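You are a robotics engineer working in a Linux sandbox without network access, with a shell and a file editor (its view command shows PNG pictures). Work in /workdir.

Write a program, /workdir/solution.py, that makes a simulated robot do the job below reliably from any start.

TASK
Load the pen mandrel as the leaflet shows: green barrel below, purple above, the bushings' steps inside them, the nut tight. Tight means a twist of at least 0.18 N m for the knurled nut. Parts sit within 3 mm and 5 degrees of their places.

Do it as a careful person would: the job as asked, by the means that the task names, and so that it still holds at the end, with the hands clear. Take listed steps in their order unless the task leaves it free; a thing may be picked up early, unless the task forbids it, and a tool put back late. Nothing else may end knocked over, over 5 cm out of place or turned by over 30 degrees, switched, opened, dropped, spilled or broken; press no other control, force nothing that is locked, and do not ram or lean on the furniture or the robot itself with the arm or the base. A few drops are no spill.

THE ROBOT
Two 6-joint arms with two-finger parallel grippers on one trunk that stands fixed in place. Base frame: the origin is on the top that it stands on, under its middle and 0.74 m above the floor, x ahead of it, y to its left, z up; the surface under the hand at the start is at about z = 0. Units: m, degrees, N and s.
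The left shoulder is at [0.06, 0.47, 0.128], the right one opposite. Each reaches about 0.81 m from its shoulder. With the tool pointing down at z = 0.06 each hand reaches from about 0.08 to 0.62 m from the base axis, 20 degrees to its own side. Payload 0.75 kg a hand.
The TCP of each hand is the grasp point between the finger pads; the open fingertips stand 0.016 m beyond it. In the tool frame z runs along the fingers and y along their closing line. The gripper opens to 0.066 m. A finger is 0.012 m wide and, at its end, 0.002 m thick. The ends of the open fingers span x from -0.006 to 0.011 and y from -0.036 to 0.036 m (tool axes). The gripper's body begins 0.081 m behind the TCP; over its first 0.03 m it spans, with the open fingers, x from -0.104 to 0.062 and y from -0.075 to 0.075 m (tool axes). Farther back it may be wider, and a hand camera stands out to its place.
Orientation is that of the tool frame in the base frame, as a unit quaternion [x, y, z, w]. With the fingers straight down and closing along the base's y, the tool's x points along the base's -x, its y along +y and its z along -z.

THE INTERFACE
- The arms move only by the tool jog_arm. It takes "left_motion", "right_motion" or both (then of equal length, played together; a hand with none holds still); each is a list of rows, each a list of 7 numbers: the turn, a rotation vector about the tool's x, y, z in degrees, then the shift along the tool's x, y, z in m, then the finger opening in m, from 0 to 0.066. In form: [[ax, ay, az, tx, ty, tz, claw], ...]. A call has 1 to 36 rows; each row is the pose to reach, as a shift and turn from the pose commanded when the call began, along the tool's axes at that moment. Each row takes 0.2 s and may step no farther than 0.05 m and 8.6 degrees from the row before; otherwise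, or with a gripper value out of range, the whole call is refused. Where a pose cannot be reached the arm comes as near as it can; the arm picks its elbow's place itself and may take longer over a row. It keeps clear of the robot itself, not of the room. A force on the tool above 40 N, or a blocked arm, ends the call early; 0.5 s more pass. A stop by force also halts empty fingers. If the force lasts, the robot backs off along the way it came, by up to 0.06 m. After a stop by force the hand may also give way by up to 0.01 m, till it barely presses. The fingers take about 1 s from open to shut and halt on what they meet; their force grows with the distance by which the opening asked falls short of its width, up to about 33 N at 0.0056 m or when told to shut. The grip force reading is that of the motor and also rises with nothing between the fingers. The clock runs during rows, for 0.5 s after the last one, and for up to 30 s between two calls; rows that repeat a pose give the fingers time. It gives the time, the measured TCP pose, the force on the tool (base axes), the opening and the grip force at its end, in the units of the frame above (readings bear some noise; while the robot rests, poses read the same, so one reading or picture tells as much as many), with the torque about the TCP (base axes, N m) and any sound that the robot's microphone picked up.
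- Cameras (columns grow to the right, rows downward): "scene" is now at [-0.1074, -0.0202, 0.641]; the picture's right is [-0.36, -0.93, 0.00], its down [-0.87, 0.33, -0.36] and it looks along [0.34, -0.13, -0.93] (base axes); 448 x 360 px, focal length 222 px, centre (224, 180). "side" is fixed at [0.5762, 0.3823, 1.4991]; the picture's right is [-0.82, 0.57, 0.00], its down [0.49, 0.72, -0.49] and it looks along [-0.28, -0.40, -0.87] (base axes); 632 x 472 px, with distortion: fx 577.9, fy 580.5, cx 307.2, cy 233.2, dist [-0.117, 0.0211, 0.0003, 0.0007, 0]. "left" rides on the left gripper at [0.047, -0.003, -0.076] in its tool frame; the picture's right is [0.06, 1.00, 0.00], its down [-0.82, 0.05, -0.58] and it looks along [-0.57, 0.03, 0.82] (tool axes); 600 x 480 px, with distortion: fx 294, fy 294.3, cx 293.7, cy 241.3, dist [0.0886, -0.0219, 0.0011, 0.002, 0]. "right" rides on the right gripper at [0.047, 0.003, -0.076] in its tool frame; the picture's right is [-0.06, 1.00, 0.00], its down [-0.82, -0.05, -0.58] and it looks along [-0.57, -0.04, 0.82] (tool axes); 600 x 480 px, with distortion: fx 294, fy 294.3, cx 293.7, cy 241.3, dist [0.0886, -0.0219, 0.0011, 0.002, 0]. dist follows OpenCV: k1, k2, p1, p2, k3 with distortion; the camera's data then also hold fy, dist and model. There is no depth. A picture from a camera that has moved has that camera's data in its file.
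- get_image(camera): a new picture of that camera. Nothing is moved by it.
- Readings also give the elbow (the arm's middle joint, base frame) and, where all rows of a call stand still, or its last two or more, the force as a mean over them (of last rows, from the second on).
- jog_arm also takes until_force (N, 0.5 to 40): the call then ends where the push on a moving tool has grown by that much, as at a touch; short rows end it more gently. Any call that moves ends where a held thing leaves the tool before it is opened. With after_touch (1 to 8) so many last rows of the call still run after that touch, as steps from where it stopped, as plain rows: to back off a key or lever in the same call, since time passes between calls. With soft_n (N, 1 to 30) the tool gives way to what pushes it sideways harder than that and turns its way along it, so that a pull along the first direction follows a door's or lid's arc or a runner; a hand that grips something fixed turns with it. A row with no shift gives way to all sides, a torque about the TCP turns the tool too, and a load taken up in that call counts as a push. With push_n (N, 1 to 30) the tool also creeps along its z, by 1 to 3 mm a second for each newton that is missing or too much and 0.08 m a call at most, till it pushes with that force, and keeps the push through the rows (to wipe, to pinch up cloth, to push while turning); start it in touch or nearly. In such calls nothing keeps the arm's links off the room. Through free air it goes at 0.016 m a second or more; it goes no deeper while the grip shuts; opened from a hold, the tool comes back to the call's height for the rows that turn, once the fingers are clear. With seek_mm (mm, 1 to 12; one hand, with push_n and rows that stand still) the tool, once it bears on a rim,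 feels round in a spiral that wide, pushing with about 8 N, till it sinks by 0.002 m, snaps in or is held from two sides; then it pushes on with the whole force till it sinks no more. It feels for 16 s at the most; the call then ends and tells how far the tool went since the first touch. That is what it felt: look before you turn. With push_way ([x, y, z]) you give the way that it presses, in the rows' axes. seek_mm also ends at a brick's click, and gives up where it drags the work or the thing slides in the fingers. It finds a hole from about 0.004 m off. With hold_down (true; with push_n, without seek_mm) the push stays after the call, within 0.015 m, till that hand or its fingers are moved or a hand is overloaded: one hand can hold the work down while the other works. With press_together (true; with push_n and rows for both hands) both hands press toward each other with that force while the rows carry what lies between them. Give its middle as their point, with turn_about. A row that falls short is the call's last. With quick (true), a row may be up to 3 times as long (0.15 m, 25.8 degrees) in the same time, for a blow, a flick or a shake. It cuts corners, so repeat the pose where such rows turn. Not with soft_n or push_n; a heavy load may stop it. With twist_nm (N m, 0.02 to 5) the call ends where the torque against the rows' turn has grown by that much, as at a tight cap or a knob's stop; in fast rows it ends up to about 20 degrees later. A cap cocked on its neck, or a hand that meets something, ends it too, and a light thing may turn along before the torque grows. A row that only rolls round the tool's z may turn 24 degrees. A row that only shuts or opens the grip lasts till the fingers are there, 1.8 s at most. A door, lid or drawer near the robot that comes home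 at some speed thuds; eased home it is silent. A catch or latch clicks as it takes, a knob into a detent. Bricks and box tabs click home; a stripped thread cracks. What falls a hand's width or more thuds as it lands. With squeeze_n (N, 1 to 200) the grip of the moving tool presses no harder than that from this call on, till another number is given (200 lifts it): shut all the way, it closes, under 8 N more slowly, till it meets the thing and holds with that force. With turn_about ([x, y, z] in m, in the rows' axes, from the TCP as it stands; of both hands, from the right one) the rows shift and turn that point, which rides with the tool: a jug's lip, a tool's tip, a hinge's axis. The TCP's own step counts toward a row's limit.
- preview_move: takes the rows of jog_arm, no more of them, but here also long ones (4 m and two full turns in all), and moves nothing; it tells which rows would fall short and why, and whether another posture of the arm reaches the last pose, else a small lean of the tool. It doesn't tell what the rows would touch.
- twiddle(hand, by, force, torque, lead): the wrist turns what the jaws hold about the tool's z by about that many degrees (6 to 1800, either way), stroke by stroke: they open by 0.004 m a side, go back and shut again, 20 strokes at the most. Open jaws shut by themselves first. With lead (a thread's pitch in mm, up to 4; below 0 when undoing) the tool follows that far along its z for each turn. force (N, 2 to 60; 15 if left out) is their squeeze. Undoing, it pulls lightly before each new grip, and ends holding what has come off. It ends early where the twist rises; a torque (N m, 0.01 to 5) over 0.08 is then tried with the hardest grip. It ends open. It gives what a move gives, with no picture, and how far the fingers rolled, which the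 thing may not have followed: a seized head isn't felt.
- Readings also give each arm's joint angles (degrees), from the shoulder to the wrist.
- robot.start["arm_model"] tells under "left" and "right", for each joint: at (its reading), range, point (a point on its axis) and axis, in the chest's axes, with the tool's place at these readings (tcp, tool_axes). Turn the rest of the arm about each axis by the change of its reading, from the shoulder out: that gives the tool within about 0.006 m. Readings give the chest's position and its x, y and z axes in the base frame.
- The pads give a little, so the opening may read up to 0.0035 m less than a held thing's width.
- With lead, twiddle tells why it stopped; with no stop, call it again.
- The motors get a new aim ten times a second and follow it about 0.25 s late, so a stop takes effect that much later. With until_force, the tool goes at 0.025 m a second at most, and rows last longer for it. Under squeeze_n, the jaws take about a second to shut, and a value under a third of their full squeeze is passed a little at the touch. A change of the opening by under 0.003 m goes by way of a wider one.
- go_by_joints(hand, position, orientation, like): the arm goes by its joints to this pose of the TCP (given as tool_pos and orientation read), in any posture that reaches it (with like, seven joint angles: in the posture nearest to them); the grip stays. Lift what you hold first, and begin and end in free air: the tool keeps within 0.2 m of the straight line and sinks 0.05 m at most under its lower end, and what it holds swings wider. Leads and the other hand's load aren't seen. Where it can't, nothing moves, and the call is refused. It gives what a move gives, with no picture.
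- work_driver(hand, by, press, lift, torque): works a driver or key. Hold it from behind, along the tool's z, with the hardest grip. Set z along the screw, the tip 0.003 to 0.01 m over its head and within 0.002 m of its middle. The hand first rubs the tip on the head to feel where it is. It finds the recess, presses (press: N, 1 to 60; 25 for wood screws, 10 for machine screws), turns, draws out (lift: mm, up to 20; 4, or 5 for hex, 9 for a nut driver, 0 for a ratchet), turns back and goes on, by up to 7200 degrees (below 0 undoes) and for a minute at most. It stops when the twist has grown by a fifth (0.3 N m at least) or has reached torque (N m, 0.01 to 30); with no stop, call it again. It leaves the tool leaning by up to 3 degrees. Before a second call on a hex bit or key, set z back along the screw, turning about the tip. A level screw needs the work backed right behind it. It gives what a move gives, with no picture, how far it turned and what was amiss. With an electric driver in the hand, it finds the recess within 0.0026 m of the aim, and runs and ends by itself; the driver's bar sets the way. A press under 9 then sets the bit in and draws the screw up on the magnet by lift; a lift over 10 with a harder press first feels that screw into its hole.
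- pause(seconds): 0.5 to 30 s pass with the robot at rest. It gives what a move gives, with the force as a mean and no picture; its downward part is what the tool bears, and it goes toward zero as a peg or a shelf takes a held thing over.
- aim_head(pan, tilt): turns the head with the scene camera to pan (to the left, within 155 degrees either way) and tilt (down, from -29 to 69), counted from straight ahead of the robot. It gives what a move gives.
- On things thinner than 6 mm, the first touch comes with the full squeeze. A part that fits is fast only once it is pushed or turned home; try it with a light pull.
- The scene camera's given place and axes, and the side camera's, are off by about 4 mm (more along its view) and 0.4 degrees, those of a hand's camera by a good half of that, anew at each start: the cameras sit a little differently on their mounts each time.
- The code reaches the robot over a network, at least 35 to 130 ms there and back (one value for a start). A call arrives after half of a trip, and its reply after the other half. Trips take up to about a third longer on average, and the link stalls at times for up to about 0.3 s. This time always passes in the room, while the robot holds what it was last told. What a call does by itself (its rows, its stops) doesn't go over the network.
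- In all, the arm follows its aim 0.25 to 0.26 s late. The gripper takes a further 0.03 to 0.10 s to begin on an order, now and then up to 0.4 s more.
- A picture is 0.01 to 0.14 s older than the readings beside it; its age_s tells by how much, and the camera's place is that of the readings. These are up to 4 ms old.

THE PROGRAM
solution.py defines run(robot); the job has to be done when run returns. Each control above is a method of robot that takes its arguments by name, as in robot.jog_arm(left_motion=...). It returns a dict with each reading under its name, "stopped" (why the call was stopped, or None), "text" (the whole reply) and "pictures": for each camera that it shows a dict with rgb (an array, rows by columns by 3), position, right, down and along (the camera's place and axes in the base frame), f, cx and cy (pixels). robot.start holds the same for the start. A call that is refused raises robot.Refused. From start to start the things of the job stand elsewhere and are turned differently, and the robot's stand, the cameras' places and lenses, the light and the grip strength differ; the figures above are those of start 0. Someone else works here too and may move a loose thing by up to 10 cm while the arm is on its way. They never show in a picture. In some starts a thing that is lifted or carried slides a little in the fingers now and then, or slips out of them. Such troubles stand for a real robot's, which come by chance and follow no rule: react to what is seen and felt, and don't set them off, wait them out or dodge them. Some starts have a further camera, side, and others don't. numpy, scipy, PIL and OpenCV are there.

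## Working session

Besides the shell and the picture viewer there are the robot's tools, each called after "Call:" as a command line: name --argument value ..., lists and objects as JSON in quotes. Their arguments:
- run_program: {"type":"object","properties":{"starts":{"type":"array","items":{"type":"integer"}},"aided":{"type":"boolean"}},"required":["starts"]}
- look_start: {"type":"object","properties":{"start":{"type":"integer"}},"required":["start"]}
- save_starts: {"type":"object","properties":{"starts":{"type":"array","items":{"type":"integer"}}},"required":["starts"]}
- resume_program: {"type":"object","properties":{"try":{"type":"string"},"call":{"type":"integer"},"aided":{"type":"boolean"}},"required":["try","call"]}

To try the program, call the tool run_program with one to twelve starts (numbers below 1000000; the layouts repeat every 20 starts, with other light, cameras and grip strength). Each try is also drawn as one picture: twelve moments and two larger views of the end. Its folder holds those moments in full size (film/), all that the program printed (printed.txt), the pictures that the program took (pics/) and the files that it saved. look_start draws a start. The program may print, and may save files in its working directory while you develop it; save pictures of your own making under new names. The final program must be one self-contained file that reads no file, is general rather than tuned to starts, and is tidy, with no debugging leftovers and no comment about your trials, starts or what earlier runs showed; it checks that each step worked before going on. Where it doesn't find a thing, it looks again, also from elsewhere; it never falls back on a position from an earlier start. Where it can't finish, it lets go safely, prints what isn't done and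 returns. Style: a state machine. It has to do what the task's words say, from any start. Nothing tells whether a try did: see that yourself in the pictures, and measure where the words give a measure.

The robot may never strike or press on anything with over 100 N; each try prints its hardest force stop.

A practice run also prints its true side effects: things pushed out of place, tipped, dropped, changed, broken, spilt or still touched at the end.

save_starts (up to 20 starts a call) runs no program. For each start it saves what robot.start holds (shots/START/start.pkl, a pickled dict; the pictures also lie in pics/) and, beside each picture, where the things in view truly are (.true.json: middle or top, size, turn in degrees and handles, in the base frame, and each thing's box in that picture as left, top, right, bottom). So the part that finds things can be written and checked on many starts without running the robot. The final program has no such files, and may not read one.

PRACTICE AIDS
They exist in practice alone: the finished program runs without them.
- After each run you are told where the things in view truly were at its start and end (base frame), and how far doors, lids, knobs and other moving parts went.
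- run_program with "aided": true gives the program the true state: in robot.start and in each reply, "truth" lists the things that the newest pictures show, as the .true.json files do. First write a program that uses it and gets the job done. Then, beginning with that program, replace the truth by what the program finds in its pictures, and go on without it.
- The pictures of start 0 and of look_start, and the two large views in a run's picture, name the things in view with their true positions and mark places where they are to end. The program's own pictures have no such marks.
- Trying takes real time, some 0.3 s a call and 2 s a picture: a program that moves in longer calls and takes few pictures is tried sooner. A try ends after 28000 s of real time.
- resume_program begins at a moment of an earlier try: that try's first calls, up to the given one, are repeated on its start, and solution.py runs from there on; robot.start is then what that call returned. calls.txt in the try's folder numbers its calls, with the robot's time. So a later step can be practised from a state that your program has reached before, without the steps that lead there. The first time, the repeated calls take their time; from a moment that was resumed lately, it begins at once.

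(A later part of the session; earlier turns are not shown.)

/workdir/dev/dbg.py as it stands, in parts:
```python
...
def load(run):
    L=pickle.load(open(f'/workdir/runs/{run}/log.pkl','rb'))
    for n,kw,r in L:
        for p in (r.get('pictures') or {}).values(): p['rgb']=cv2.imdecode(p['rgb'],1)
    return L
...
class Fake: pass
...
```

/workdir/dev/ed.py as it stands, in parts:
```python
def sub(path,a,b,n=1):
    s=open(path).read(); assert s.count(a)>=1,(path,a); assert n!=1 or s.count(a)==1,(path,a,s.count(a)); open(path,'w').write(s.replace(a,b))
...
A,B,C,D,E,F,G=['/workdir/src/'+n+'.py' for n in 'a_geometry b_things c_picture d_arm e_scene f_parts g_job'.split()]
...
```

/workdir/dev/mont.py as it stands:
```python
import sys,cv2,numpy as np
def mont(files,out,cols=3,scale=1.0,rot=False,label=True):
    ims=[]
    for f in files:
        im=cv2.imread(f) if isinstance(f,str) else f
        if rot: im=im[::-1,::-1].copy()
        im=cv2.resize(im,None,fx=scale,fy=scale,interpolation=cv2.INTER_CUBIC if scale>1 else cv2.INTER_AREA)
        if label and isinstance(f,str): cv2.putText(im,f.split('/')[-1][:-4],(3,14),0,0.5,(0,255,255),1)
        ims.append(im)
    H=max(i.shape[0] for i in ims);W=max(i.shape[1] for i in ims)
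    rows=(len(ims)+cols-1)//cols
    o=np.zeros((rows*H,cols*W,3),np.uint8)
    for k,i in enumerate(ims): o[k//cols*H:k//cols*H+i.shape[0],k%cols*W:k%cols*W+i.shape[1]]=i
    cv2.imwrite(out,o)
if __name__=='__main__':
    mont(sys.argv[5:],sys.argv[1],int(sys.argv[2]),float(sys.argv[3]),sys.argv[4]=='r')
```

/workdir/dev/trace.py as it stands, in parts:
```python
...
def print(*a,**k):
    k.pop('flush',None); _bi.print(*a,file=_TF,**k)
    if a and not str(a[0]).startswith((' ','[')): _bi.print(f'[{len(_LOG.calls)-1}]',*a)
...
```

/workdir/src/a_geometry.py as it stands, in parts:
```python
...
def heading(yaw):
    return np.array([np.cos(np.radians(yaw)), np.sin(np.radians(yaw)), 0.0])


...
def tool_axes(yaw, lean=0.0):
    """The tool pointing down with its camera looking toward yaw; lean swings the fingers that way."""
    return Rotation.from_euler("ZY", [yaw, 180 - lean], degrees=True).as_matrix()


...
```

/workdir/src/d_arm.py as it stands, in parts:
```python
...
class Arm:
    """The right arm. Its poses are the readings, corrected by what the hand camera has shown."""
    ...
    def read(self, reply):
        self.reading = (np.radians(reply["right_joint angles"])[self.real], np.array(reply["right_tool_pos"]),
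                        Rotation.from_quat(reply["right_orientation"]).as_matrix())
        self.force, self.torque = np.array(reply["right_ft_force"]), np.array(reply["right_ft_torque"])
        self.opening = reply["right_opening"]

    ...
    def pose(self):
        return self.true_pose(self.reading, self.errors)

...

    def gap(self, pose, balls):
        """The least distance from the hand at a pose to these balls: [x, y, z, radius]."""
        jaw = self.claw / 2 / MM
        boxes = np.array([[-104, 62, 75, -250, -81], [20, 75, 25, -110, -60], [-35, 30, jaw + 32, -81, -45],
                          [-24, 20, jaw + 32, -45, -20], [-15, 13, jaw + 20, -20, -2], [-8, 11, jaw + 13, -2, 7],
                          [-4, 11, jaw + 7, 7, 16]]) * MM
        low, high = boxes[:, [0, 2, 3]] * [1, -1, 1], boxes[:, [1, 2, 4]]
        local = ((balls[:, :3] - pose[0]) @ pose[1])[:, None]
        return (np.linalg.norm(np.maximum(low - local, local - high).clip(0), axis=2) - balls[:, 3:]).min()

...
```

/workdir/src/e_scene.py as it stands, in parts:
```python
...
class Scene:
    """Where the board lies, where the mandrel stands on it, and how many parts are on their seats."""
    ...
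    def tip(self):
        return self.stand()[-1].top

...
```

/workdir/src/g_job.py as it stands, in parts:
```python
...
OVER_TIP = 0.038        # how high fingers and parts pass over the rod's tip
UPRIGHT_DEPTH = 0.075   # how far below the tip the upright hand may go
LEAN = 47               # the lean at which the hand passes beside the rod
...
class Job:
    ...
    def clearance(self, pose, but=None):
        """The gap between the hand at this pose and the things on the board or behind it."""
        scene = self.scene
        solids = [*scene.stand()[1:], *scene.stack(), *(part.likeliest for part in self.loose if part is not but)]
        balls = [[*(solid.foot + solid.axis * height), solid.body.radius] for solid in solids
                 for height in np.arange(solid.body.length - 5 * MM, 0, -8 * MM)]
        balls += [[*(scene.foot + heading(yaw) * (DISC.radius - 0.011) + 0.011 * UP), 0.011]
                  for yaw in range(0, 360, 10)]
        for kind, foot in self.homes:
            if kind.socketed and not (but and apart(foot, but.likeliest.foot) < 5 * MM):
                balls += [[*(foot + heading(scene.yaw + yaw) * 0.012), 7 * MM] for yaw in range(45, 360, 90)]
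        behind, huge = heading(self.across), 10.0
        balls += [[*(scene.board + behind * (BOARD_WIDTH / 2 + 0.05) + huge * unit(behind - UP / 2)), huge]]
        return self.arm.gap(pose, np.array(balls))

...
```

```bash
cd /workdir/dev && python - <<'E'
import pickle,glob,numpy as np
for d in sorted(glob.glob('../runs/01[678]_*')+glob.glob('../runs/02[0-3]_*')):
    try: L=pickle.load(open(d+'/log.pkl','rb'))
    except Exception as e: print(d,e); continue
    E=[(r['right_elbow'][2],i,r['right_joint angles'][1],r['right_tool_pos'],r['right_elbow']) for i,(n,kw,r) in enumerate(L) if 'right_elbow' in r and r['right_joint angles'][1]>0]
    m=min(E); print(d[8:],m[1],'elbow',m[4],'sh',m[2],'tcp',m[3])
E
python - <<'E'
import pickle,numpy as np
L=pickle.load(open('/workdir/runs/024_start90/log.pkl','rb'))
m=L[0][2]['arm_model']['right']
for k,v in m.items(): print(k,np.round(v,4).tolist() if not isinstance(v,str) else v)
E
```

```text
016_start40 171 elbow [0.1063, -0.2661, 0.3522] sh 31.9 tcp [0.1661, 0.0015, 0.0373]
016_start41 161 elbow [0.1075, -0.2647, 0.351] sh 32.2 tcp [0.1663, 0.0013, 0.0375]
016_start42 152 elbow [0.1085, -0.2693, 0.3527] sh 31.6 tcp [0.1663, -0.0001, 0.0382]
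016_start43 143 elbow [0.1061, -0.2639, 0.3493] sh 32.2 tcp [0.167, 0.0036, 0.0399]
016_start44 154 elbow [0.109, -0.2677, 0.3486] sh 32.4 tcp [0.165, -0.0008, 0.0317]
016_start45 204 elbow [0.108, -0.271, 0.3571] sh 30.7 tcp [0.1675, -0.003, 0.0432]
016_start46 152 elbow [0.0989, -0.2663, 0.3517] sh 31.8 tcp [0.162, 0.0117, 0.0385]
016_start47 145 elbow [0.1059, -0.2678, 0.352] sh 31.3 tcp [0.1644, 0.0053, 0.0393]
016_start48 149 elbow [0.1035, -0.2683, 0.353] sh 31.3 tcp [0.1651, 0.0027, 0.0465]
016_start50 155 elbow [0.099, -0.262, 0.3477] sh 32.4 tcp [0.172, 0.003, 0.0353]
016_start52 196 elbow [0.1042, -0.2684, 0.3518] sh 31.7 tcp [0.1666, 0.0088, 0.042]
016_start54 144 elbow [0.108, -0.2678, 0.3516] sh 31.4 tcp [0.1629, 0.0072, 0.0418]
017_start0 159 elbow [0.1056, -0.268, 0.3504] sh 31.1 tcp [0.1643, 0.0052, 0.0453]
017_start1 148 elbow [0.1052, -0.2647, 0.3487] sh 31.6 tcp [0.1659, 0.0013, 0.0407]
017_start2 154 elbow [0.1094, -0.2669, 0.351] sh 31.3 tcp [0.1648, 0.0014, 0.0421]
017_start49 176 elbow [0.1042, -0.2671, 0.3521] sh 31.1 tcp [0.1565, 0.0141, 0.0415]
017_start51 160 elbow [0.1089, -0.2618, 0.3471] sh 32.8 tcp [0.1714, 0.001, 0.0441]
017_start53 153 elbow [0.1062, -0.2684, 0.3536] sh 31.7 tcp [0.1686, -0.0001, 0.039]
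017_start55 204 elbow [0.1051, -0.2673, 0.3526] sh 31.4 tcp [0.1665, -0.0015, 0.0378]
017_start57 142 elbow [0.1109, -0.2637, 0.3478] sh 32.5 tcp [0.1726, -0.0054, 0.0393]
017_start59 154 elbow [0.1122, -0.2642, 0.35] sh 32.2 tcp [0.1697, 0.002, 0.0449]
017_start60 157 elbow [0.1059, -0.2686, 0.3494] sh 31.5 tcp [0.163, -0.0007, 0.0373]
017_start61 162 elbow [0.107, -0.2648, 0.3482] sh 32.6 tcp [0.1655, 0.0002, 0.0334]
017_start62 16 elbow [0.1057, -0.3179, 0.3869] sh 19.9 tcp [0.1894, -0.0334, 0.1652]
018_start63 257 elbow [0.108, -0.2664, 0.3519] sh 31.4 tcp [0.1655, 0.0029, 0.0407]
018_start64 196 elbow [0.1074, -0.2728, 0.3565] sh 30.0 tcp [0.1666, 0.0073, 0.089]
018_start65 309 elbow [0.112, -0.2683, 0.3535] sh 31.0 tcp [0.1689, 0.0021, 0.0512]
018_start66 167 elbow [0.099, -0.2601, 0.349] sh 32.8 tcp [0.1603, 0.0115, 0.0327]
018_start67 198 elbow [0.1062, -0.268, 0.3554] sh 30.8 tcp [0.1624, 0.0057, 0.0453]
018_start68 208 elbow [0.1071, -0.2654, 0.3514] sh 31.9 tcp [0.1647, 0.0064, 0.0476]
018_start69 227 elbow [0.1033, -0.269, 0.3508] sh 31.4 tcp [0.1585, 0.0138, 0.0454]
018_start70 152 elbow [0.1024, -0.2631, 0.3447] sh 32.5 tcp [0.171, 0.0025, 0.0365]
018_start71 111 elbow [0.1045, -0.2667, 0.3484] sh 32.2 tcp [0.1706, -0.0031, 0.0389]
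018_start72 106 elbow [0.1033, -0.2673, 0.353] sh 31.4 tcp [0.1624, 0.0075, 0.048]
018_start73 203 elbow [0.1031, -0.2677, 0.3545] sh 31.4 tcp [0.1706, -0.0006, 0.0431]
018_start74 190 elbow [0.1071, -0.2708, 0.3546] sh 30.7 tcp [0.1625, 0.0084, 0.0513]
020_start82 259 elbow [0.1062, -0.2722, 0.3556] sh 30.8 tcp [0.1646, 0.0011, 0.0443]
020_start83 273 elbow [0.1077, -0.3253, 0.3917] sh 18.7 tcp [0.1924, -0.0393, 0.1658]
020_start84 322 elbow [0.0871, -0.2413, 0.3303] sh 37.3 tcp [0.1303, -0.0102, 0.0375]
020_start85 16 elbow [0.109, -0.323, 0.3902] sh 19.4 tcp [0.1939, -0.0383, 0.1696]
020_start86 429 elbow [0.0909, -0.2651, 0.3499] sh 31.5 tcp [0.1379, -0.0387, 0.0385]
020_start87 214 elbow [0.1025, -0.2722, 0.3561] sh 30.9 tcp [0.1626, 0.0069, 0.0466]
020_start88 292 elbow [0.1034, -0.2683, 0.3508] sh 31.3 tcp [0.1651, 0.0019, 0.0403]
at [-0.05, -3.78, 0.0, 99.12, -0.15, 85.49, -0.1]
range [[-175.0, 175.0], [-104.0, 70.0], [0.0, 0.0], [2.0, 178.0], [-175.0, 175.0], [-105.0, 126.0], [-175.0, 175.0]]
point [[0.06, -0.47, -0.048], [0.06, -0.47, 0.0], [0.06, -0.47, 0.0], [0.0997, -0.47, 0.3033], [0.2988, -0.4702, 0.2847], [0.3983, -0.4703, 0.2754], [0.3968, -0.4706, 0.1706]]
axis [[0.0, 0.0, 1.0], [0.001, 1.0, 0.0], [0.0, 0.0, 0.0], [0.001, 1.0, 0.0], [0.9957, -0.001, -0.0932], [0.0007, 1.0, -0.0025], [-0.0146, -0.0025, -0.9999]]Traceback (most recent call last):
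  File "<stdin>", line 6, in <module>
ValueError: min() iterable argument is empty
Traceback (most recent call last):
  File "<stdin>", line 4, in <module>
numpy._core._exceptions._UFuncOutputCastingError: Cannot cast ufunc 'multiply' output from dtype('float64') to dtype('bool') with casting rule 'same_kind'
```

```bash
cd /workdir && for s in 90 91 93 94 95; do echo "=== $s"; grep -v "^      \(cal\|settle\|r_read\|locate\|scene\)" runs/024_start$s/trace.txt | sed 's/, .hardest press[^]]*\]/]/; s/\[.hardest press[^]]*\]//' | grep -v "^   \[[0-9]*\] {} p .* w [0-9.]* $" | sed -n '/TEST drop/,$p' | cut -c1-170 | head -60; done
```

```text
=== 90
  TEST drop upper end bushing [ 0.2315 -0.0326  0.0865]
   [37] {} p [ 0.2316 -0.0324  0.086 ] f [5.0, 8.8, 0.7] tz 0.01 w 0.0447 ['the right upper arm leant on something, up to 17 N']
test: dropped
[37] t=106.5 recover upper end bushing
[37] t=106.5 get_clear upper end bushing
[39] t=110.8 take_stock upper end bushing
      rod [ 0.2 -0.1  0.  -0.7 -1.1  0.9] agr 0.82
      truth: [ 0.2  -0.23] yaw -90.0 
      rise upper end bushing None
[41] t=114.9 search upper end bushing
       [ 0.2027 -0.4564  0.023 ]  {'knurled nut': 0.78, 'upper end bushing': 0.34, 'double bushing': 0.25, 'lower end bushing': 0.24}
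       [ 0.165 -0.336  0.024]  {'black spacer': 0.74, 'upper end bushing': 0.47, 'lower end bushing': 0.46, 'double bushing': 0.45}
       [ 0.1613 -0.1152  0.024 ]  {'black spacer': 0.74, 'upper end bushing': 0.48, 'lower end bushing': 0.47, 'double bushing': 0.44}
       [ 0.1662 -0.3962  0.0245]  {'lower end bushing': 0.73, 'upper end bushing': 0.66, 'double bushing': 0.62, 'black spacer': 0.45}
       [ 0.2358 -0.3647  0.041 ]  {'green barrel': 0.71}
       [ 0.231  -0.0835  0.036 ]  {'purple barrel': 0.68, 'double bushing': 0.21, 'upper end bushing': 0.2, 'lower end bushing': 0.17}
       [0.1589 0.0057 0.03  ]  {'double bushing': 0.58, 'lower end bushing': 0.5, 'upper end bushing': 0.49, 'black spacer': 0.42}
       [ 0.2311 -0.0307  0.024 ]  {'black spacer': 0.42, 'lower end bushing': 0.38, 'upper end bushing': 0.34, 'double bushing': 0.33}
       [ 0.3501 -0.2543  0.01  ]  {'black spacer': 0.38}
       [ 0.2027 -0.4564  0.023 ]  {'knurled nut': 0.78, 'upper end bushing': 0.34, 'double bushing': 0.25, 'lower end bushing': 0.24}
       [ 0.165 -0.336  0.024]  {'black spacer': 0.74, 'upper end bushing': 0.47, 'lower end bushing': 0.46, 'double bushing': 0.45}
       [ 0.1662 -0.3962  0.0245]  {'lower end bushing': 0.73, 'upper end bushing': 0.66, 'double bushing': 0.62, 'black spacer': 0.45}
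       [ 0.2358 -0.3647  0.041 ]  {'green barrel': 0.71}
       [ 0.1612 -0.1146  0.024 ]  {'black spacer': 0.71, 'upper end bushing': 0.4, 'lower end bushing': 0.4, 'double bushing': 0.37}
       [ 0.2308 -0.0835  0.036 ]  {'purple barrel': 0.63, 'upper end bushing': 0.26, 'double bushing': 0.24, 'lower end bushing': 0.22}
       [0.1584 0.0054 0.03  ]  {'double bushing': 0.55, 'upper end bushing': 0.45, 'lower end bushing': 0.35, 'black spacer': 0.31}
       [ 0.2319 -0.0316  0.0217] L47 {'upper end bushing': 0.45, 'lower end bushing': 0.32, 'black spacer': 0.29, 'double bushing': 0.26}
       [ 0.3501 -0.2543  0.01  ]  {'black spacer': 0.38}
[81] t=196.9 choose upper end bushing
[81] t=196.9 approach upper end bushing
      hold swing 0 lean 0 edge -0.5 LIES -22
[84] t=234.3 pick_up upper end bushing
   [91] {'squeeze_n': 200} p [ 0.2361 -0.0278  0.0319] f [1.0, 0.6, 0.8] tz -0.02 w 0.0149 
[92] t=245.1 carry upper end bushing
[92] t=245.1 lay_out upper end bushing
[101] t=245.1 put_down upper end bushing
   [103] {'until_force': 15} p [ 0.2054 -0.0297  0.0321] f [-0.8, -0.1, 6.5] tz -0.05 w 0.0149 
[104] t=257.4 approach upper end bushing
      hold swing 0 lean -30 edge -0.5 LIES 0
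[107] t=262.4 pick_up upper end bushing
   [111] {'squeeze_n': 200} p [ 0.2073 -0.0254  0.0311] f [3.8, 11.8, 0.4] tz -0.01 w 0.0147 
[112] t=269.5 carry upper end bushing
      held 0.74 foot by [ 1.1 -0.1  0.1] axis [-49.5   0. ] -> [-49.3   0. ]
      rod [ 0.1  0.1  0.   0.6 -0.1 -0.3] agr 0.69
      truth: [ 0.2  -0.23] yaw -90.0 end bushing [0.0, -7.0] z[0.251, 0.272] t179
[114] t=275.0 thread upper end bushing
   [121] {'until_force': 18} p [ 0.1948 -0.2305  0.2496] f [-1.1, -0.2, 2.5] tz -0.02 w 0.0147 
      down_to 0.2300 left -2.3
   [122] {'until_force': 18} p [ 0.1948 -0.2313  0.2451] f [0.2, 1.7, 5.1] tz -0.04 w 0.0147 
      down_to 0.2190 left 4.2
[122] t=284.6 get_clear upper end bushing
      rod [-0.3  0.2  0.   1.4  2.  -0.5] agr 0.75
      truth: [ 0.2  -0.23] yaw -90.0 end bushing [0.0, 1.0] z[0.223, 0.244] t179
[127] t=292.4 finish upper end bushing
Not done: upper end bushing, black spacer, lower end bushing, green barrel, double bushing, purple barrel, black spacer, knurled nut
=== 91
  TEST drop green barrel [ 0.258 -0.006  0.087]
   [38] {} p [ 0.2584 -0.0065  0.0849] f [4.0, 6.3, 1.6] tz 0.07 w 0.0454 ['the right upper arm leant on something, up to 24 N']
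test: dropped
[38] t=104.7 recover green barrel
[38] t=104.7 get_clear green barrel
[40] t=109.4 take_stock green barrel
      rod [-0.  -0.2 -0.  -0.9 -0.6  0.1] agr 0.86
      truth: [ 0.2  -0.23] yaw -90.0 
      rise green barrel None
[42] t=113.7 search green barrel
       [ 0.2067 -0.4592  0.023 ]  {'knurled nut': 0.78, 'lower end bushing': 0.27, 'double bushing': 0.18, 'upper end bushing': 0.16}
       [ 0.1706 -0.3386  0.024 ]  {'black spacer': 0.75, 'lower end bushing': 0.46, 'upper end bushing': 0.45, 'double bushing': 0.43}
       [ 0.1702 -0.1179  0.024 ]  {'black spacer': 0.72, 'upper end bushing': 0.45, 'lower end bushing': 0.44, 'double bushing': 0.42}
       [ 0.171  -0.399   0.0245]  {'lower end bushing': 0.7, 'upper end bushing': 0.67, 'double bushing': 0.6, 'black spacer': 0.49}
       [ 0.1701 -0.0575  0.0265]  {'upper end bushing': 0.66, 'double bushing': 0.6, 'lower end bushing': 0.52, 'black spacer': 0.5}
       [ 0.2399 -0.0877  0.036 ]  {'purple barrel': 0.63, 'double bushing': 0.2, 'upper end bushing': 0.2, 'lower end bushing': 0.19}
       [0.1697 0.0028 0.03  ]  {'double bushing': 0.48, 'upper end bushing': 0.44, 'lower end bushing': 0.42, 'black spacer': 0.37}
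       [ 0.3465 -0.2799  0.01  ]  {'black spacer': 0.37}
       [ 0.2067 -0.4592  0.023 ]  {'knurled nut': 0.78, 'lower end bushing': 0.27, 'double bushing': 0.18, 'upper end bushing': 0.16}
       [ 0.1706 -0.3386  0.024 ]  {'black spacer': 0.75, 'lower end bushing': 0.46, 'upper end bushing': 0.45, 'double bushing': 0.43}
       [ 0.1702 -0.1179  0.024 ]  {'black spacer': 0.72, 'upper end bushing': 0.45, 'lower end bushing': 0.44, 'double bushing': 0.42}
       [ 0.171  -0.399   0.0245]  {'lower end bushing': 0.7, 'upper end bushing': 0.67, 'double bushing': 0.6, 'black spacer': 0.49}
       [ 0.1701 -0.0575  0.0265]  {'upper end bushing': 0.66, 'double bushing': 0.6, 'lower end bushing': 0.52, 'black spacer': 0.5}
       [ 0.2399 -0.0877  0.036 ]  {'purple barrel': 0.63, 'double bushing': 0.2, 'upper end bushing': 0.2, 'lower end bushing': 0.19}
       [0.2746 0.0122 0.0242] L27 {'green barrel': 0.57, 'black spacer': 0.07}
       [0.1697 0.0028 0.03  ]  {'double bushing': 0.48, 'upper end bushing': 0.44, 'lower end bushing': 0.42, 'black spacer': 0.37}
       [ 0.3465 -0.2799  0.01  ]  {'black spacer': 0.37}
[81] t=193.7 choose green barrel
[81] t=193.7 approach green barrel
      hold swing 0 lean 15 edge -0.5 LIES -39
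[85] t=232.1 pick_up green barrel
   [91] {'squeeze_n': 200} p [0.2738 0.0131 0.0408] f [-0.3, 0.4, 0.1] tz 0.08 w 0.0196 
[92] t=241.8 carry green barrel
[92] t=241.8 lay_out green barrel
[99] t=241.8 put_down green barrel
   [101] {'until_force': 15} p [ 0.2168 -0.0258  0.0382] f [-0.3, 1.5, 10.5] tz 0.01 w 0.0196 
[102] t=254.4 approach green barrel
      hold swing 0 lean -30 edge 11.2 LIES 0
   [104] {} p [ 0.2203 -0.0173  0.0982] f [-5.1, -17.0, -2.9] tz 0.0 w 0.0314 ['right hand out of reach, approached as far as the arm can: row 21 (row 21: joint 5 at its 
the hand did not get where it was sent
[104] t=259.6 recover green barrel
[104] t=259.6 get_clear green barrel
[106] t=264.7 take_stock green barrel
      rod [-0.1 -0.2 -0.  -1.2 -0.5  0.1] agr 0.81
      truth: [ 0.2  -0.23] yaw -90.0 
      rise green barrel None
[108] t=268.7 search green barrel
       [ 0.1697 -0.0575  0.0265]  {'upper end bushing': 0.81, 'double bushing': 0.71, 'lower end bushing': 0.65, 'black spacer': 0.55}
       [ 0.2071 -0.4593  0.023 ]  {'knurled nut': 0.75}
       [ 0.1702 -0.1178  0.024 ]  {'black spacer': 0.73, 'upper end bushing': 0.47, 'double bushing': 0.46, 'lower end bushing': 0.46}
       [ 0.1706 -0.3386  0.024 ]  {'black spacer': 0.73, 'upper end bushing': 0.45, 'lower end bushing': 0.45, 'double bushing': 0.42}
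       [ 0.1714 -0.399   0.0245]  {'lower end bushing': 0.69, 'upper end bushing': 0.63, 'double bushing': 0.57, 'black spacer': 0.44}
       [ 0.2401 -0.0873  0.036 ]  {'purple barrel': 0.61, 'black spacer': 0.18}
       [0.1697 0.0034 0.03  ]  {'double bushing': 0.56, 'upper end bushing': 0.54, 'lower end bushing': 0.43, 'black spacer': 0.39}
       [ 0.3477 -0.2994  0.01  ]  {'black spacer': 0.38}
       [ 0.2071 -0.4593  0.023 ]  {'knurled nut': 0.75}
       [ 0.1702 -0.1178  0.024 ]  {'black spacer': 0.73, 'upper end bushing': 0.47, 'double bushing': 0.46, 'lower end bushing': 0.46}
       [ 0.1706 -0.3386  0.024 ]  {'black spacer': 0.73, 'upper end bushing': 0.45, 'lower end bushing': 0.45, 'double bushing': 0.42}
       [ 0.1695 -0.0579  0.0265]  {'upper end bushing': 0.72, 'double bushing': 0.6, 'lower end bushing': 0.54, 'black spacer': 0.44}
       [ 0.1714 -0.399   0.0245]  {'lower end bushing': 0.69, 'upper end bushing': 0.63, 'double bushing': 0.57, 'black spacer': 0.44}
=== 93
  TEST drop double bushing [ 0.2307 -0.0364  0.0593]
test: dropped
[39] t=108.8 recover double bushing
[39] t=108.8 get_clear double bushing
[41] t=113.5 take_stock double bushing
      rod [ 0.1 -0.1  0.  -0.3 -0.5  0.3] agr 0.83
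      truth: [ 0.2  -0.23] yaw -90.0 
      rise double bushing None
[44] t=121.5 search double bushing
       [ 0.2034 -0.4583  0.023 ]  {'knurled nut': 0.79, 'upper end bushing': 0.25, 'double bushing': 0.19, 'lower end bushing': 0.15}
       [ 0.1669 -0.3387  0.024 ]  {'black spacer': 0.77, 'lower end bushing': 0.47, 'upper end bushing': 0.47, 'double bushing': 0.45}
       [ 0.1656 -0.1182  0.024 ]  {'black spacer': 0.76, 'upper end bushing': 0.47, 'lower end bushing': 0.46, 'double bushing': 0.43}
       [ 0.238  -0.3676  0.041 ]  {'green barrel': 0.71}
       [ 0.168  -0.3988  0.0245]  {'lower end bushing': 0.69, 'upper end bushing': 0.65, 'double bushing': 0.61, 'black spacer': 0.43}
       [ 0.1647 -0.0574  0.0265]  {'upper end bushing': 0.69, 'double bushing': 0.59, 'lower end bushing': 0.54, 'black spacer': 0.5}
       [ 0.2352 -0.087   0.036 ]  {'purple barrel': 0.68, 'double bushing': 0.2, 'upper end bushing': 0.19, 'lower end bushing': 0.18, 'knurled nut': 0.11}
       [ 0.2034 -0.4583  0.023 ]  {'knurled nut': 0.79, 'upper end bushing': 0.25, 'double bushing': 0.19, 'lower end bushing': 0.15}
       [ 0.1669 -0.3387  0.024 ]  {'black spacer': 0.77, 'lower end bushing': 0.47, 'upper end bushing': 0.47, 'double bushing': 0.45}
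       [ 0.1652 -0.1181  0.024 ]  {'black spacer': 0.72, 'double bushing': 0.43, 'upper end bushing': 0.41, 'lower end bushing': 0.38}
       [ 0.238  -0.3676  0.041 ]  {'green barrel': 0.71}
       [ 0.1645 -0.0575  0.0265]  {'upper end bushing': 0.7, 'double bushing': 0.59, 'lower end bushing': 0.53, 'black spacer': 0.5}
       [ 0.168  -0.3988  0.0245]  {'lower end bushing': 0.69, 'upper end bushing': 0.65, 'double bushing': 0.61, 'black spacer': 0.43}
       [ 0.2352 -0.0874  0.036 ]  {'purple barrel': 0.6, 'black spacer': 0.23, 'double bushing': 0.17, 'upper end bushing': 0.17, 'lower end bushing': 0.16, 'knurled nut'
       [ 0.2445 -0.0389  0.0217] L167 {'double bushing': 0.37, 'lower end bushing': 0.28, 'upper end bushing': 0.28, 'black spacer': 0.27}
[83] t=202.7 choose double bushing
[83] t=202.7 approach double bushing
      hold swing 0 lean -30 edge 5.6 LIES 100
[87] t=243.4 pick_up double bushing
   [98] {'squeeze_n': 200} p [ 0.2271 -0.0335  0.0313] f [0.3, 1.3, 10.9] tz -0.08 w 0.0146 
[99] t=257.4 carry double bushing
      held 0.65 foot by [ 1.1 -0.1 -0.4] axis [-49.5   0. ] -> [-49.3  -0.1]
      rod [ 0.   0.  -0.   0.4  0.9 -0.4] agr 0.73
      truth: [ 0.2  -0.23] yaw -90.0 double bushing [-2.0, -1.0] z[0.248, 0.277] t2
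[102] t=266.4 thread double bushing
   [109] {'until_force': 18} p [ 0.1974 -0.2347  0.2643] f [0.3, 3.7, 2.8] tz -0.02 w 0.0146 
      down_to 0.2300 left 1.3
   [110] {'until_force': 18} p [ 0.1983 -0.2342  0.2505] f [-1.5, 0.0, 2.4] tz 0.0 w 0.0146 
      down_to 0.2190 left -1.5
[110] t=277.0 get_clear double bushing
      rod [ 0.1 -0.  -0.  -0.5 -0.4  0.1] agr 0.77
      truth: [ 0.2  -0.23] yaw -90.0 double bushing [0.0, 0.0] z[0.05, 0.078] t0
[115] t=284.6 finish double bushing
Not done: double bushing, black spacer, lower end bushing, green barrel, purple barrel, upper end bushing, black spacer, knurled nut
=== 94
  TEST drop upper end bushing [ 0.2337 -0.044   0.0607]
   [37] {} p [ 0.2337 -0.0436  0.0629] f [-13.3, -19.9, 2.1] tz -0.08 w 0.0448 ['the right upper arm leant on something, up to 31 N']
test: dropped
[37] t=107.8 recover upper end bushing
[37] t=107.8 get_clear upper end bushing
   [38] {} p [ 0.2103 -0.0973  0.2858] f [0.4, 1.9, -2.7] tz 0.06 w 0.0448 ['the right upper arm leant on something, up to 29 N']
[39] t=112.2 take_stock upper end bushing
      rod [ 0.1 -0.  -0.  -0.9 -1.3  0.6] agr 0.91
      truth: [ 0.2  -0.23] yaw -90.0 
      rise upper end bushing None
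[41] t=116.7 search upper end bushing
       [ 0.1985 -0.4658  0.023 ]  {'knurled nut': 0.79, 'upper end bushing': 0.17, 'lower end bushing': 0.15, 'double bushing': 0.14}
       [ 0.1651 -0.3442  0.024 ]  {'black spacer': 0.76, 'lower end bushing': 0.47, 'upper end bushing': 0.46, 'double bushing': 0.43}
       [ 0.1692 -0.1238  0.024 ]  {'black spacer': 0.75, 'upper end bushing': 0.47, 'lower end bushing': 0.46, 'double bushing': 0.45}
       [ 0.1646 -0.4042  0.0245]  {'lower end bushing': 0.75, 'upper end bushing': 0.66, 'double bushing': 0.61, 'black spacer': 0.46}
       [ 0.2357 -0.3752  0.041 ]  {'green barrel': 0.71}
       [ 0.2394 -0.0943  0.036 ]  {'purple barrel': 0.68, 'upper end bushing': 0.23, 'double bushing': 0.21, 'lower end bushing': 0.19}
       [ 0.1712 -0.0034  0.03  ]  {'double bushing': 0.58, 'upper end bushing': 0.52, 'lower end bushing': 0.47, 'black spacer': 0.41}
       [ 0.3233 -0.2721  0.01  ]  {'black spacer': 0.38}
       [ 0.2305 -0.0439  0.024 ]  {'black spacer': 0.37, 'lower end bushing': 0.34, 'upper end bushing': 0.32, 'double bushing': 0.32}
       [ 0.1985 -0.4658  0.023 ]  {'knurled nut': 0.79, 'upper end bushing': 0.17, 'lower end bushing': 0.15, 'double bushing': 0.14}
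       [ 0.1651 -0.3442  0.024 ]  {'black spacer': 0.76, 'lower end bushing': 0.47, 'upper end bushing': 0.46, 'double bushing': 0.43}
       [ 0.1646 -0.4042  0.0245]  {'lower end bushing': 0.75, 'upper end bushing': 0.66, 'double bushing': 0.61, 'black spacer': 0.46}
       [ 0.2357 -0.3752  0.041 ]  {'green barrel': 0.71}
       [ 0.1689 -0.1239  0.024 ]  {'black spacer': 0.7, 'upper end bushing': 0.42, 'lower end bushing': 0.4, 'double bushing': 0.38}
       [ 0.2397 -0.0945  0.036 ]  {'purple barrel': 0.63, 'upper end bushing': 0.24, 'lower end bushing': 0.22, 'double bushing': 0.21, 'knurled nut': 0.13}
       [ 0.1706 -0.003   0.03  ]  {'double bushing': 0.57, 'upper end bushing': 0.48, 'lower end bushing': 0.43, 'black spacer': 0.35}
       [ 0.2293 -0.0442  0.0217] L16 {'upper end bushing': 0.46, 'black spacer': 0.31, 'lower end bushing': 0.3, 'double bushing': 0.26}
       [ 0.3233 -0.2721  0.01  ]  {'black spacer': 0.38}
[81] t=200.1 choose upper end bushing
[81] t=200.1 approach upper end bushing
      NO HOLD swing 180 lean 15 edge -5.6 LIES 128
what was taken for the upper end bushing is out of reach
[81] t=200.1 choose upper end bushing
no upper end bushing is to be had
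[81] t=200.1 recover upper end bushing
[81] t=200.1 get_clear upper end bushing
[83] t=235.2 take_stock upper end bushing
      rod [ 0.2 -0.1 -0.  -0.9 -1.6  0.7] agr 0.87
      truth: [ 0.2  -0.23] yaw -90.0 
      rise upper end bushing None
[85] t=240.0 search upper end bushing
       [ 0.1989 -0.4664  0.023 ]  {'knurled nut': 0.77, 'upper end bushing': 0.24, 'double bushing': 0.19, 'lower end bushing': 0.17}
       [ 0.1691 -0.1236  0.024 ]  {'black spacer': 0.76, 'upper end bushing': 0.51, 'lower end bushing': 0.49, 'double bushing': 0.47}
       [ 0.1654 -0.344   0.024 ]  {'black spacer': 0.76, 'upper end bushing': 0.48, 'lower end bushing': 0.47, 'double bushing': 0.43}
       [ 0.1649 -0.4048  0.0245]  {'lower end bushing': 0.73, 'upper end bushing': 0.63, 'double bushing': 0.59, 'black spacer': 0.45}
       [ 0.2358 -0.3759  0.041 ]  {'green barrel': 0.71, 'upper end bushing': 0.19, 'double bushing': 0.19, 'lower end bushing': 0.18, 'knurled nut': 0.17}
       [ 0.24   -0.0947  0.036 ]  {'purple barrel': 0.67}
       [ 0.171  -0.0031  0.03  ]  {'double bushing': 0.65, 'upper end bushing': 0.62, 'lower end bushing': 0.52, 'black spacer': 0.39}
       [ 0.3233 -0.2722  0.01  ]  {'black spacer': 0.39}
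       [ 0.2286 -0.0435  0.024 ]  {'black spacer': 0.37, 'lower end bushing': 0.33, 'upper end bushing': 0.32, 'double bushing': 0.29}
       [ 0.1989 -0.4664  0.023 ]  {'knurled nut': 0.77, 'upper end bushing': 0.24, 'double bushing': 0.19, 'lower end bushing': 0.17}
       [ 0.1654 -0.344   0.024 ]  {'black spacer': 0.76, 'upper end bushing': 0.48, 'lower end bushing': 0.47, 'double bushing': 0.43}
       [ 0.1649 -0.4048  0.0245]  {'lower end bushing': 0.73, 'upper end bushing': 0.63, 'double bushing': 0.59, 'black spacer': 0.45}
       [ 0.2358 -0.3759  0.041 ]  {'green barrel': 0.71, 'upper end bushing': 0.19, 'double bushing': 0.19, 'lower end bushing': 0.18, 'knurled nut': 0.17}
       [ 0.1686 -0.1242  0.024 ]  {'black spacer': 0.7, 'upper end bushing': 0.44, 'lower end bushing': 0.41, 'double bushing': 0.39}
       [ 0.2394 -0.0949  0.036 ]  {'purple barrel': 0.64, 'knurled nut': 0.12}
       [ 0.1703 -0.0031  0.03  ]  {'double bushing': 0.61, 'upper end bushing': 0.48, 'lower end bushing': 0.39, 'black spacer': 0.37}
       [ 0.2299 -0.0446  0.0217] L16 {'upper end bushing': 0.46, 'black spacer': 0.3, 'lower end bushing': 0.3, 'double bushing': 0.26}
       [ 0.3233 -0.2722  0.01  ]  {'black spacer': 0.39}
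=== 95
  TEST drop purple barrel [ 0.2538 -0.0077  0.1109]
   [38] {} p [ 0.2539 -0.0077  0.1082] f [1.4, 4.2, 0.4] tz -0.03 w 0.0454 ['the right upper arm leant on something, up to 16 N']
test: dropped
[38] t=104.0 recover purple barrel
[38] t=104.0 get_clear purple barrel
[40] t=108.5 take_stock purple barrel
      rod [ 0.1 -0.1  0.  -0.6 -0.4  0.3] agr 0.78
      truth: [ 0.2  -0.23] yaw -90.0 
      rise purple barrel None
[42] t=112.5 search purple barrel
       [ 0.2023 -0.4625  0.023 ]  {'knurled nut': 0.78, 'upper end bushing': 0.21, 'double bushing': 0.16, 'lower end bushing': 0.14}
       [ 0.1676 -0.3419  0.024 ]  {'black spacer': 0.75, 'upper end bushing': 0.47, 'lower end bushing': 0.47, 'double bushing': 0.45}
       [ 0.169  -0.1215  0.024 ]  {'black spacer': 0.73, 'upper end bushing': 0.45, 'lower end bushing': 0.44, 'double bushing': 0.41}
       [ 0.1675 -0.402   0.0245]  {'lower end bushing': 0.72, 'upper end bushing': 0.66, 'double bushing': 0.62, 'black spacer': 0.45}
       [ 0.238  -0.3721  0.041 ]  {'green barrel': 0.68}
       [ 0.1694 -0.0608  0.0265]  {'upper end bushing': 0.65, 'double bushing': 0.57, 'lower end bushing': 0.52, 'black spacer': 0.49}
       [ 0.1694 -0.0002  0.03  ]  {'double bushing': 0.52, 'lower end bushing': 0.47, 'upper end bushing': 0.45, 'black spacer': 0.41}
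       [ 0.2023 -0.4625  0.023 ]  {'knurled nut': 0.78, 'upper end bushing': 0.21, 'double bushing': 0.16, 'lower end bushing': 0.14}
       [ 0.1676 -0.3419  0.024 ]  {'black spacer': 0.75, 'upper end bushing': 0.47, 'lower end bushing': 0.47, 'double bushing': 0.45}
       [ 0.169  -0.1215  0.024 ]  {'black spacer': 0.73, 'upper end bushing': 0.45, 'lower end bushing': 0.44, 'double bushing': 0.41}
       [ 0.1675 -0.402   0.0245]  {'lower end bushing': 0.72, 'upper end bushing': 0.66, 'double bushing': 0.62, 'black spacer': 0.45}
       [ 0.238  -0.3721  0.041 ]  {'green barrel': 0.68}
       [0.2712 0.0051 0.0242] L50 {'purple barrel': 0.63}
       [ 0.1694 -0.0613  0.03  ]  {'double bushing': 0.57, 'upper end bushing': 0.56, 'lower end bushing': 0.45, 'black spacer': 0.4}
       [ 0.1696 -0.0003  0.03  ]  {'double bushing': 0.52, 'lower end bushing': 0.47, 'upper end bushing': 0.46, 'black spacer': 0.41}
[82] t=197.2 choose purple barrel
[82] t=197.2 approach purple barrel
      hold swing 0 lean 15 edge -0.5 LIES -16
[85] t=234.3 pick_up purple barrel
   [89] {'squeeze_n': 200} p [0.2701 0.0046 0.0356] f [3.8, 9.3, -0.3] tz 0.07 w 0.0195 
[90] t=241.5 carry purple barrel
[90] t=241.5 lay_out purple barrel
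[92] t=241.5 put_down purple barrel
   [94] {'until_force': 15} p [ 0.2235 -0.0332  0.0351] f [0.5, 1.3, 10.7] tz -0.04 w 0.0195 
[95] t=252.8 approach purple barrel
      hold swing 0 lean -30 edge -0.5 LIES 0
   [97] {} p [ 0.2264 -0.0175  0.0903] f [-11.7, -29.5, -1.5] tz 0.01 w 0.0316 ['the right upper arm leant on something, up to 27 N']
[98] t=258.2 pick_up purple barrel
   [99] {} p [ 0.2274 -0.0201  0.0552] f [-7.7, -17.5, 7.2] tz 0.0 w 0.0316 ['the right upper arm leant on something, up to 39 N']
   [101] {} p [ 0.225  -0.0247  0.0343] f [-2.1, -4.5, 4.0] tz 0.01 w 0.0316 ['the right upper arm leant on something, up to 39 N']
   [102] {'squeeze_n': 200} p [ 0.2248 -0.025   0.0332] f [-0.2, -1.1, 7.3] tz 0.02 w 0.0197 ['the right upper arm leant on something, up to 25 N']
   [103] {} p [ 0.2234 -0.0259  0.0454] f [-4.7, -11.7, -2.8] tz 0.01 w 0.0197 ['the right upper arm leant on something, up to 17 N']
[103] t=265.0 carry purple barrel
   [104] {} p [ 0.2018 -0.2401  0.277 ] f [3.4, 2.9, 4.6] tz 0.04 w 0.0197 ['the right upper arm leant on something, up to 9 N']
      held 0.79 foot by [ 1.  -0.2  0.2] axis [-49.7   0. ] -> [-49.7   0.1]
      rod [-0.1 -0.1 -0.   0.4  0.9 -0.5] agr 0.86
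      truth: [ 0.2  -0.23] yaw -90.0 purple pen barrel [2.0, -2.0] z[0.245, 0.29] t0
[105] t=270.3 thread purple barrel
   [108] {'until_force': 18} p [ 0.201  -0.2381  0.2612] f [2.5, 3.4, 4.3] tz 0.0 w 0.0197 
      down_to 0.2300 left 0.6
   [109] {'until_force': 18} p [ 0.1993 -0.237   0.2509] f [-0.4, 0.5, 4.3] tz -0.01 w 0.0197 
      down_to 0.2190 left 1.3
[109] t=276.9 get_clear purple barrel
   [110] {} p [ 0.1992 -0.2373  0.2495] f [0.0, 1.0, 3.9] tz -0.04 w 0.0317 ['heard: thud']
      rod [ 0.1 -0.1 -0.  -0.6 -0.7 -0. ] agr 0.68
      truth: [ 0.2  -0.23] yaw -90.0 purple pen barrel [-1.0, 0.0] z[0.05, 0.094] t0
[114] t=285.7 finish purple barrel
Not done: purple barrel, black spacer, lower end bushing, green barrel, double bushing, upper end bushing, black spacer, knurled nut
```

```bash
cd /workdir/dev && python - <<'E'
import pickle,glob,numpy as np
for d in ('../runs/024_start90','../runs/018_start64'):
    L=pickle.load(open(d+'/log.pkl','rb'))
    T=[r['truth'] for n,kw,r in L if r.get('truth')]
    for t in (T[0],T[-1]):
        print(d,[(x['centre'],x.get('tilt')) for x in t if x['name']=='end bushing'])
E
cat ed.py
```

```text
../runs/024_start90 []
../runs/024_start90 [([0.2, -0.229, 0.233], 179)]
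../runs/018_start64 []
../runs/018_start64 [([0.199, -0.227, 0.08], 0), ([0.199, -0.227, 0.199], 180)]
def sub(path,a,b,n=1):
    s=open(path).read(); assert s.count(a)>=1,(path,a); assert n!=1 or s.count(a)==1,(path,a,s.count(a)); open(path,'w').write(s.replace(a,b))
def between(path,a,b,new):
    s=open(path).read(); i=s.index(a); j=s.index(b,i); open(path,'w').write(s[:i]+new+s[j:])
A,B,C,D,E,F,G=['/workdir/src/'+n+'.py' for n in 'a_geometry b_things c_picture d_arm e_scene f_parts g_job'.split()]
T='/workdir/dev/trace.py'
```

```bash
cd /workdir/dev && python - <<'E'
from ed import *
sub(D,'''    def gap(self, pose, balls):''','''    def elbow_height(self, pose):
        """How high the elbow stands with the tool at a pose."""
        elbow, wrist = self.pivots[[2, 4]]
        span = pose[0] - pose[1][:, 2] * np.linalg.norm(self.home_tool[0] - wrist) - self.shoulder
        upper, fore, reach = np.linalg.norm([elbow - self.shoulder, wrist - elbow, span], axis=1)
        bend = np.arccos(min((upper ** 2 + reach ** 2 - fore ** 2) / (2 * upper * reach), 1))
        return self.shoulder[2] + upper * np.sin(np.arcsin(span[2] / reach) + bend)

    def gap(self, pose, balls):''')
sub(G,'''        """The gap between the hand at this pose and the things on the board or behind it."""''','''        """The gap between the arm, with its hand at this pose, and the things on the board or behind it."""''')
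sub(G,'''        return self.arm.gap(pose, np.array(balls))''','''        return min(self.arm.gap(pose, np.array(balls)), self.arm.elbow_height(pose) - scene.tip[2] - ELBOW_ROOM)''')
sub(G,'''UPRIGHT_DEPTH = 0.075 ''','''ELBOW_ROOM = 0.065      # and how high the elbow does
UPRIGHT_DEPTH = 0.075 ''')
E
python - <<'E'
from dbg import *
for run in ('022_start92','018_start64'):
    L=load(run); r=Fake(); r.start=L[0][2]; A=Arm(r); e=[]
    for n,kw,rep in L:
        if 'right_elbow' in rep:
            A.read(rep); e.append((A.elbow_height(A.pose),rep['right_elbow'][2]))
    e=np.array(e); print(run,e.min(0),abs(e[:,0]-e[:,1]).max())
sc=Scene(np.array([.2,-.23,.016]),90,np.array([.2,-.23,.016]))
for r in (.3,.35,.4,.42,.44,.46,.48,.5,.52,.55):
    print(r,[round(A.elbow_height((A.shoulder*[1,1,0]+heading(70)*r+[0,0,z],tool_axes(70,l))),3) for l in (-30,-15,0,15) for z in (.03,.15)])
E
```

```text
022_start92 [0.2547 0.2537] 0.0045321794338695764
018_start64 [0.3428 0.3423] 0.005628746298856402
0.3 [np.float64(0.387), np.float64(0.412), np.float64(0.41), np.float64(0.427), np.float64(0.425), np.float64(0.434), np.float64(0.432), np.float64(0.431)]
0.35 [np.float64(0.363), np.float64(0.39), np.float64(0.392), np.float64(0.413), np.float64(0.413), np.float64(0.428), np.float64(0.424), np.float64(0.434)]
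0.4 [np.float64(0.331), np.float64(0.358), np.float64(0.368), np.float64(0.391), np.float64(0.395), np.float64(0.414), np.float64(0.411), np.float64(0.428)]
0.42 [np.float64(0.315), np.float64(0.34), np.float64(0.357), np.float64(0.38), np.float64(0.386), np.float64(0.407), np.float64(0.405), np.float64(0.423)]
0.44 [np.float64(0.297), np.float64(0.318), np.float64(0.344), np.float64(0.366), np.float64(0.376), np.float64(0.398), np.float64(0.398), np.float64(0.418)]
0.46 [np.float64(0.274), np.float64(0.285), np.float64(0.329), np.float64(0.349), np.float64(0.366), np.float64(0.387), np.float64(0.389), np.float64(0.411)]
0.48 [np.float64(0.245), np.float64(0.225), np.float64(0.311), np.float64(0.327), np.float64(0.353), np.float64(0.374), np.float64(0.38), np.float64(0.403)]
0.5 [np.float64(0.186), np.float64(0.222), np.float64(0.29), np.float64(0.296), np.float64(0.34), np.float64(0.359), np.float64(0.37), np.float64(0.393)]
0.52 [np.float64(0.165), np.float64(0.22), np.float64(0.263), np.float64(0.236), np.float64(0.324), np.float64(0.34), np.float64(0.359), np.float64(0.382)]
0.55 [np.float64(0.163), np.float64(0.216), np.float64(0.176), np.float64(0.231), np.float64(0.294), np.float64(0.298), np.float64(0.339), np.float64(0.36)]
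```

```bash
cd /workdir/dev && cat th.py; cat /tmp/tail_slip.py; cat build.py
```

```text
# which holds are clear, for the cases of a run (no reach check)
from tl2 import *
def job_of(run,loaded):
    L,A,sc=restore(run); r=Fake(); r.start=L[0][2]; j=Job(r); j.arm=A; j.scene=sc; sc.loaded=loaded; off=(sc.foot-[.2,-.23,0])*[1,1,0]
    pos=[(.165,-.34),(.165,-.4),(.235,-.37),(.165,0),(.235,-.09),(.165,-.06),(.165,-.12),(.2,-.46)]
    S=[Sighting({k:.7},{k:standing(k,np.array([*p,0])+off,sc)}) for k,p in zip(ORDER,pos)]
    j.homes=[(k,s.likeliest.foot) for k,s in zip(ORDER,S)]; j.loose=S[loaded:]; return j,off
def show(j,n=5):
    so=j.part.solid[j.kind]; j.arm.claw=2*so.body.radius+.011 if so.lies else OPEN; o=[]
    for cost,j.hold in (j.lying_holds(so) if so.lies else j.standing_holds()):
        gap=min(j.clearance(j.grasp(l),j.part) for l in (0,.05,.12)); o.append((round(cost+max(0,.015-gap)*1e3+100*(gap<0),1),j.hold[:2],round(gap*1e3,1)))
    print(j.kind.name,[(float(a),b,float(c)) for a,b,c in sorted(o)[:n]])
for i in range(8):
    j,off=job_of('020_start86',i); j.part=j.loose[0]; show(j,3)
for name,i,p,yaw in (('106',1,(.188,-.389),None),('89',1,(.201,-.375),37),('95',4,(.196,-.081),84),('90',6,(.189,-.082),36),('86',5,(.136,-.063),183),('84',3,(.135,-.015),115)):
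    j,off=job_of('020_start86',i); k=j.kind; p=np.array([*p,0])+off
    j.loose[0]=j.part=Sighting({k:.7},{k:standing(k,p,j.scene) if yaw is None else lying(k,p,j.scene,yaw)}); print(name,end=' '); show(j,4)

import os
_START=int(os.getcwd().split('start')[-1]) if 'start' in os.getcwd() else 0
_DROP={_START%7,(_START+3)%7}; _LAST=max(_DROP)
_carry=Job.carry
def _slip(job):
    if job.loaded not in _DROP: return _carry(job)
    _DROP.remove(job.loaded); A=job.arm
    z=.10+.08*np.random.default_rng(_START*10+job.loaded).random()
    path=A.path(job.route(job.carrying(job.scene.tip+OVER_TIP*UP,0)),.02)
    A.follow([p for p in path[:1+next(i for i,p in enumerate(path) if p[0][2]>z)]])
    print('  TEST drop',job.kind.name,A.position)
    A.held=None; A.grip(OPEN); raise Lost('test: dropped')
Job.carry=_slip
_choose=Job.choose
Job.choose=lambda job: job.finish if job.loaded>_LAST else _choose(job)
PATIENCE=3
import sys,glob
src=''.join(open(f).read() for f in sorted(glob.glob('/workdir/src/*.py')))
mode=sys.argv[1] if len(sys.argv)>1 else 'dev'
if mode!='final':
    src+=open('/workdir/dev/logwrap.py').read()+open('/workdir/dev/trace.py').read()
    if mode!='dev': src+=f"\n_RESUME=('/workdir/runs/{mode}/log.pkl',{int(sys.argv[2])})\n"
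open('/workdir/solution.py','w').write(src)
compile(src,'solution.py','exec'); print(len(src.splitlines()),'lines')
```

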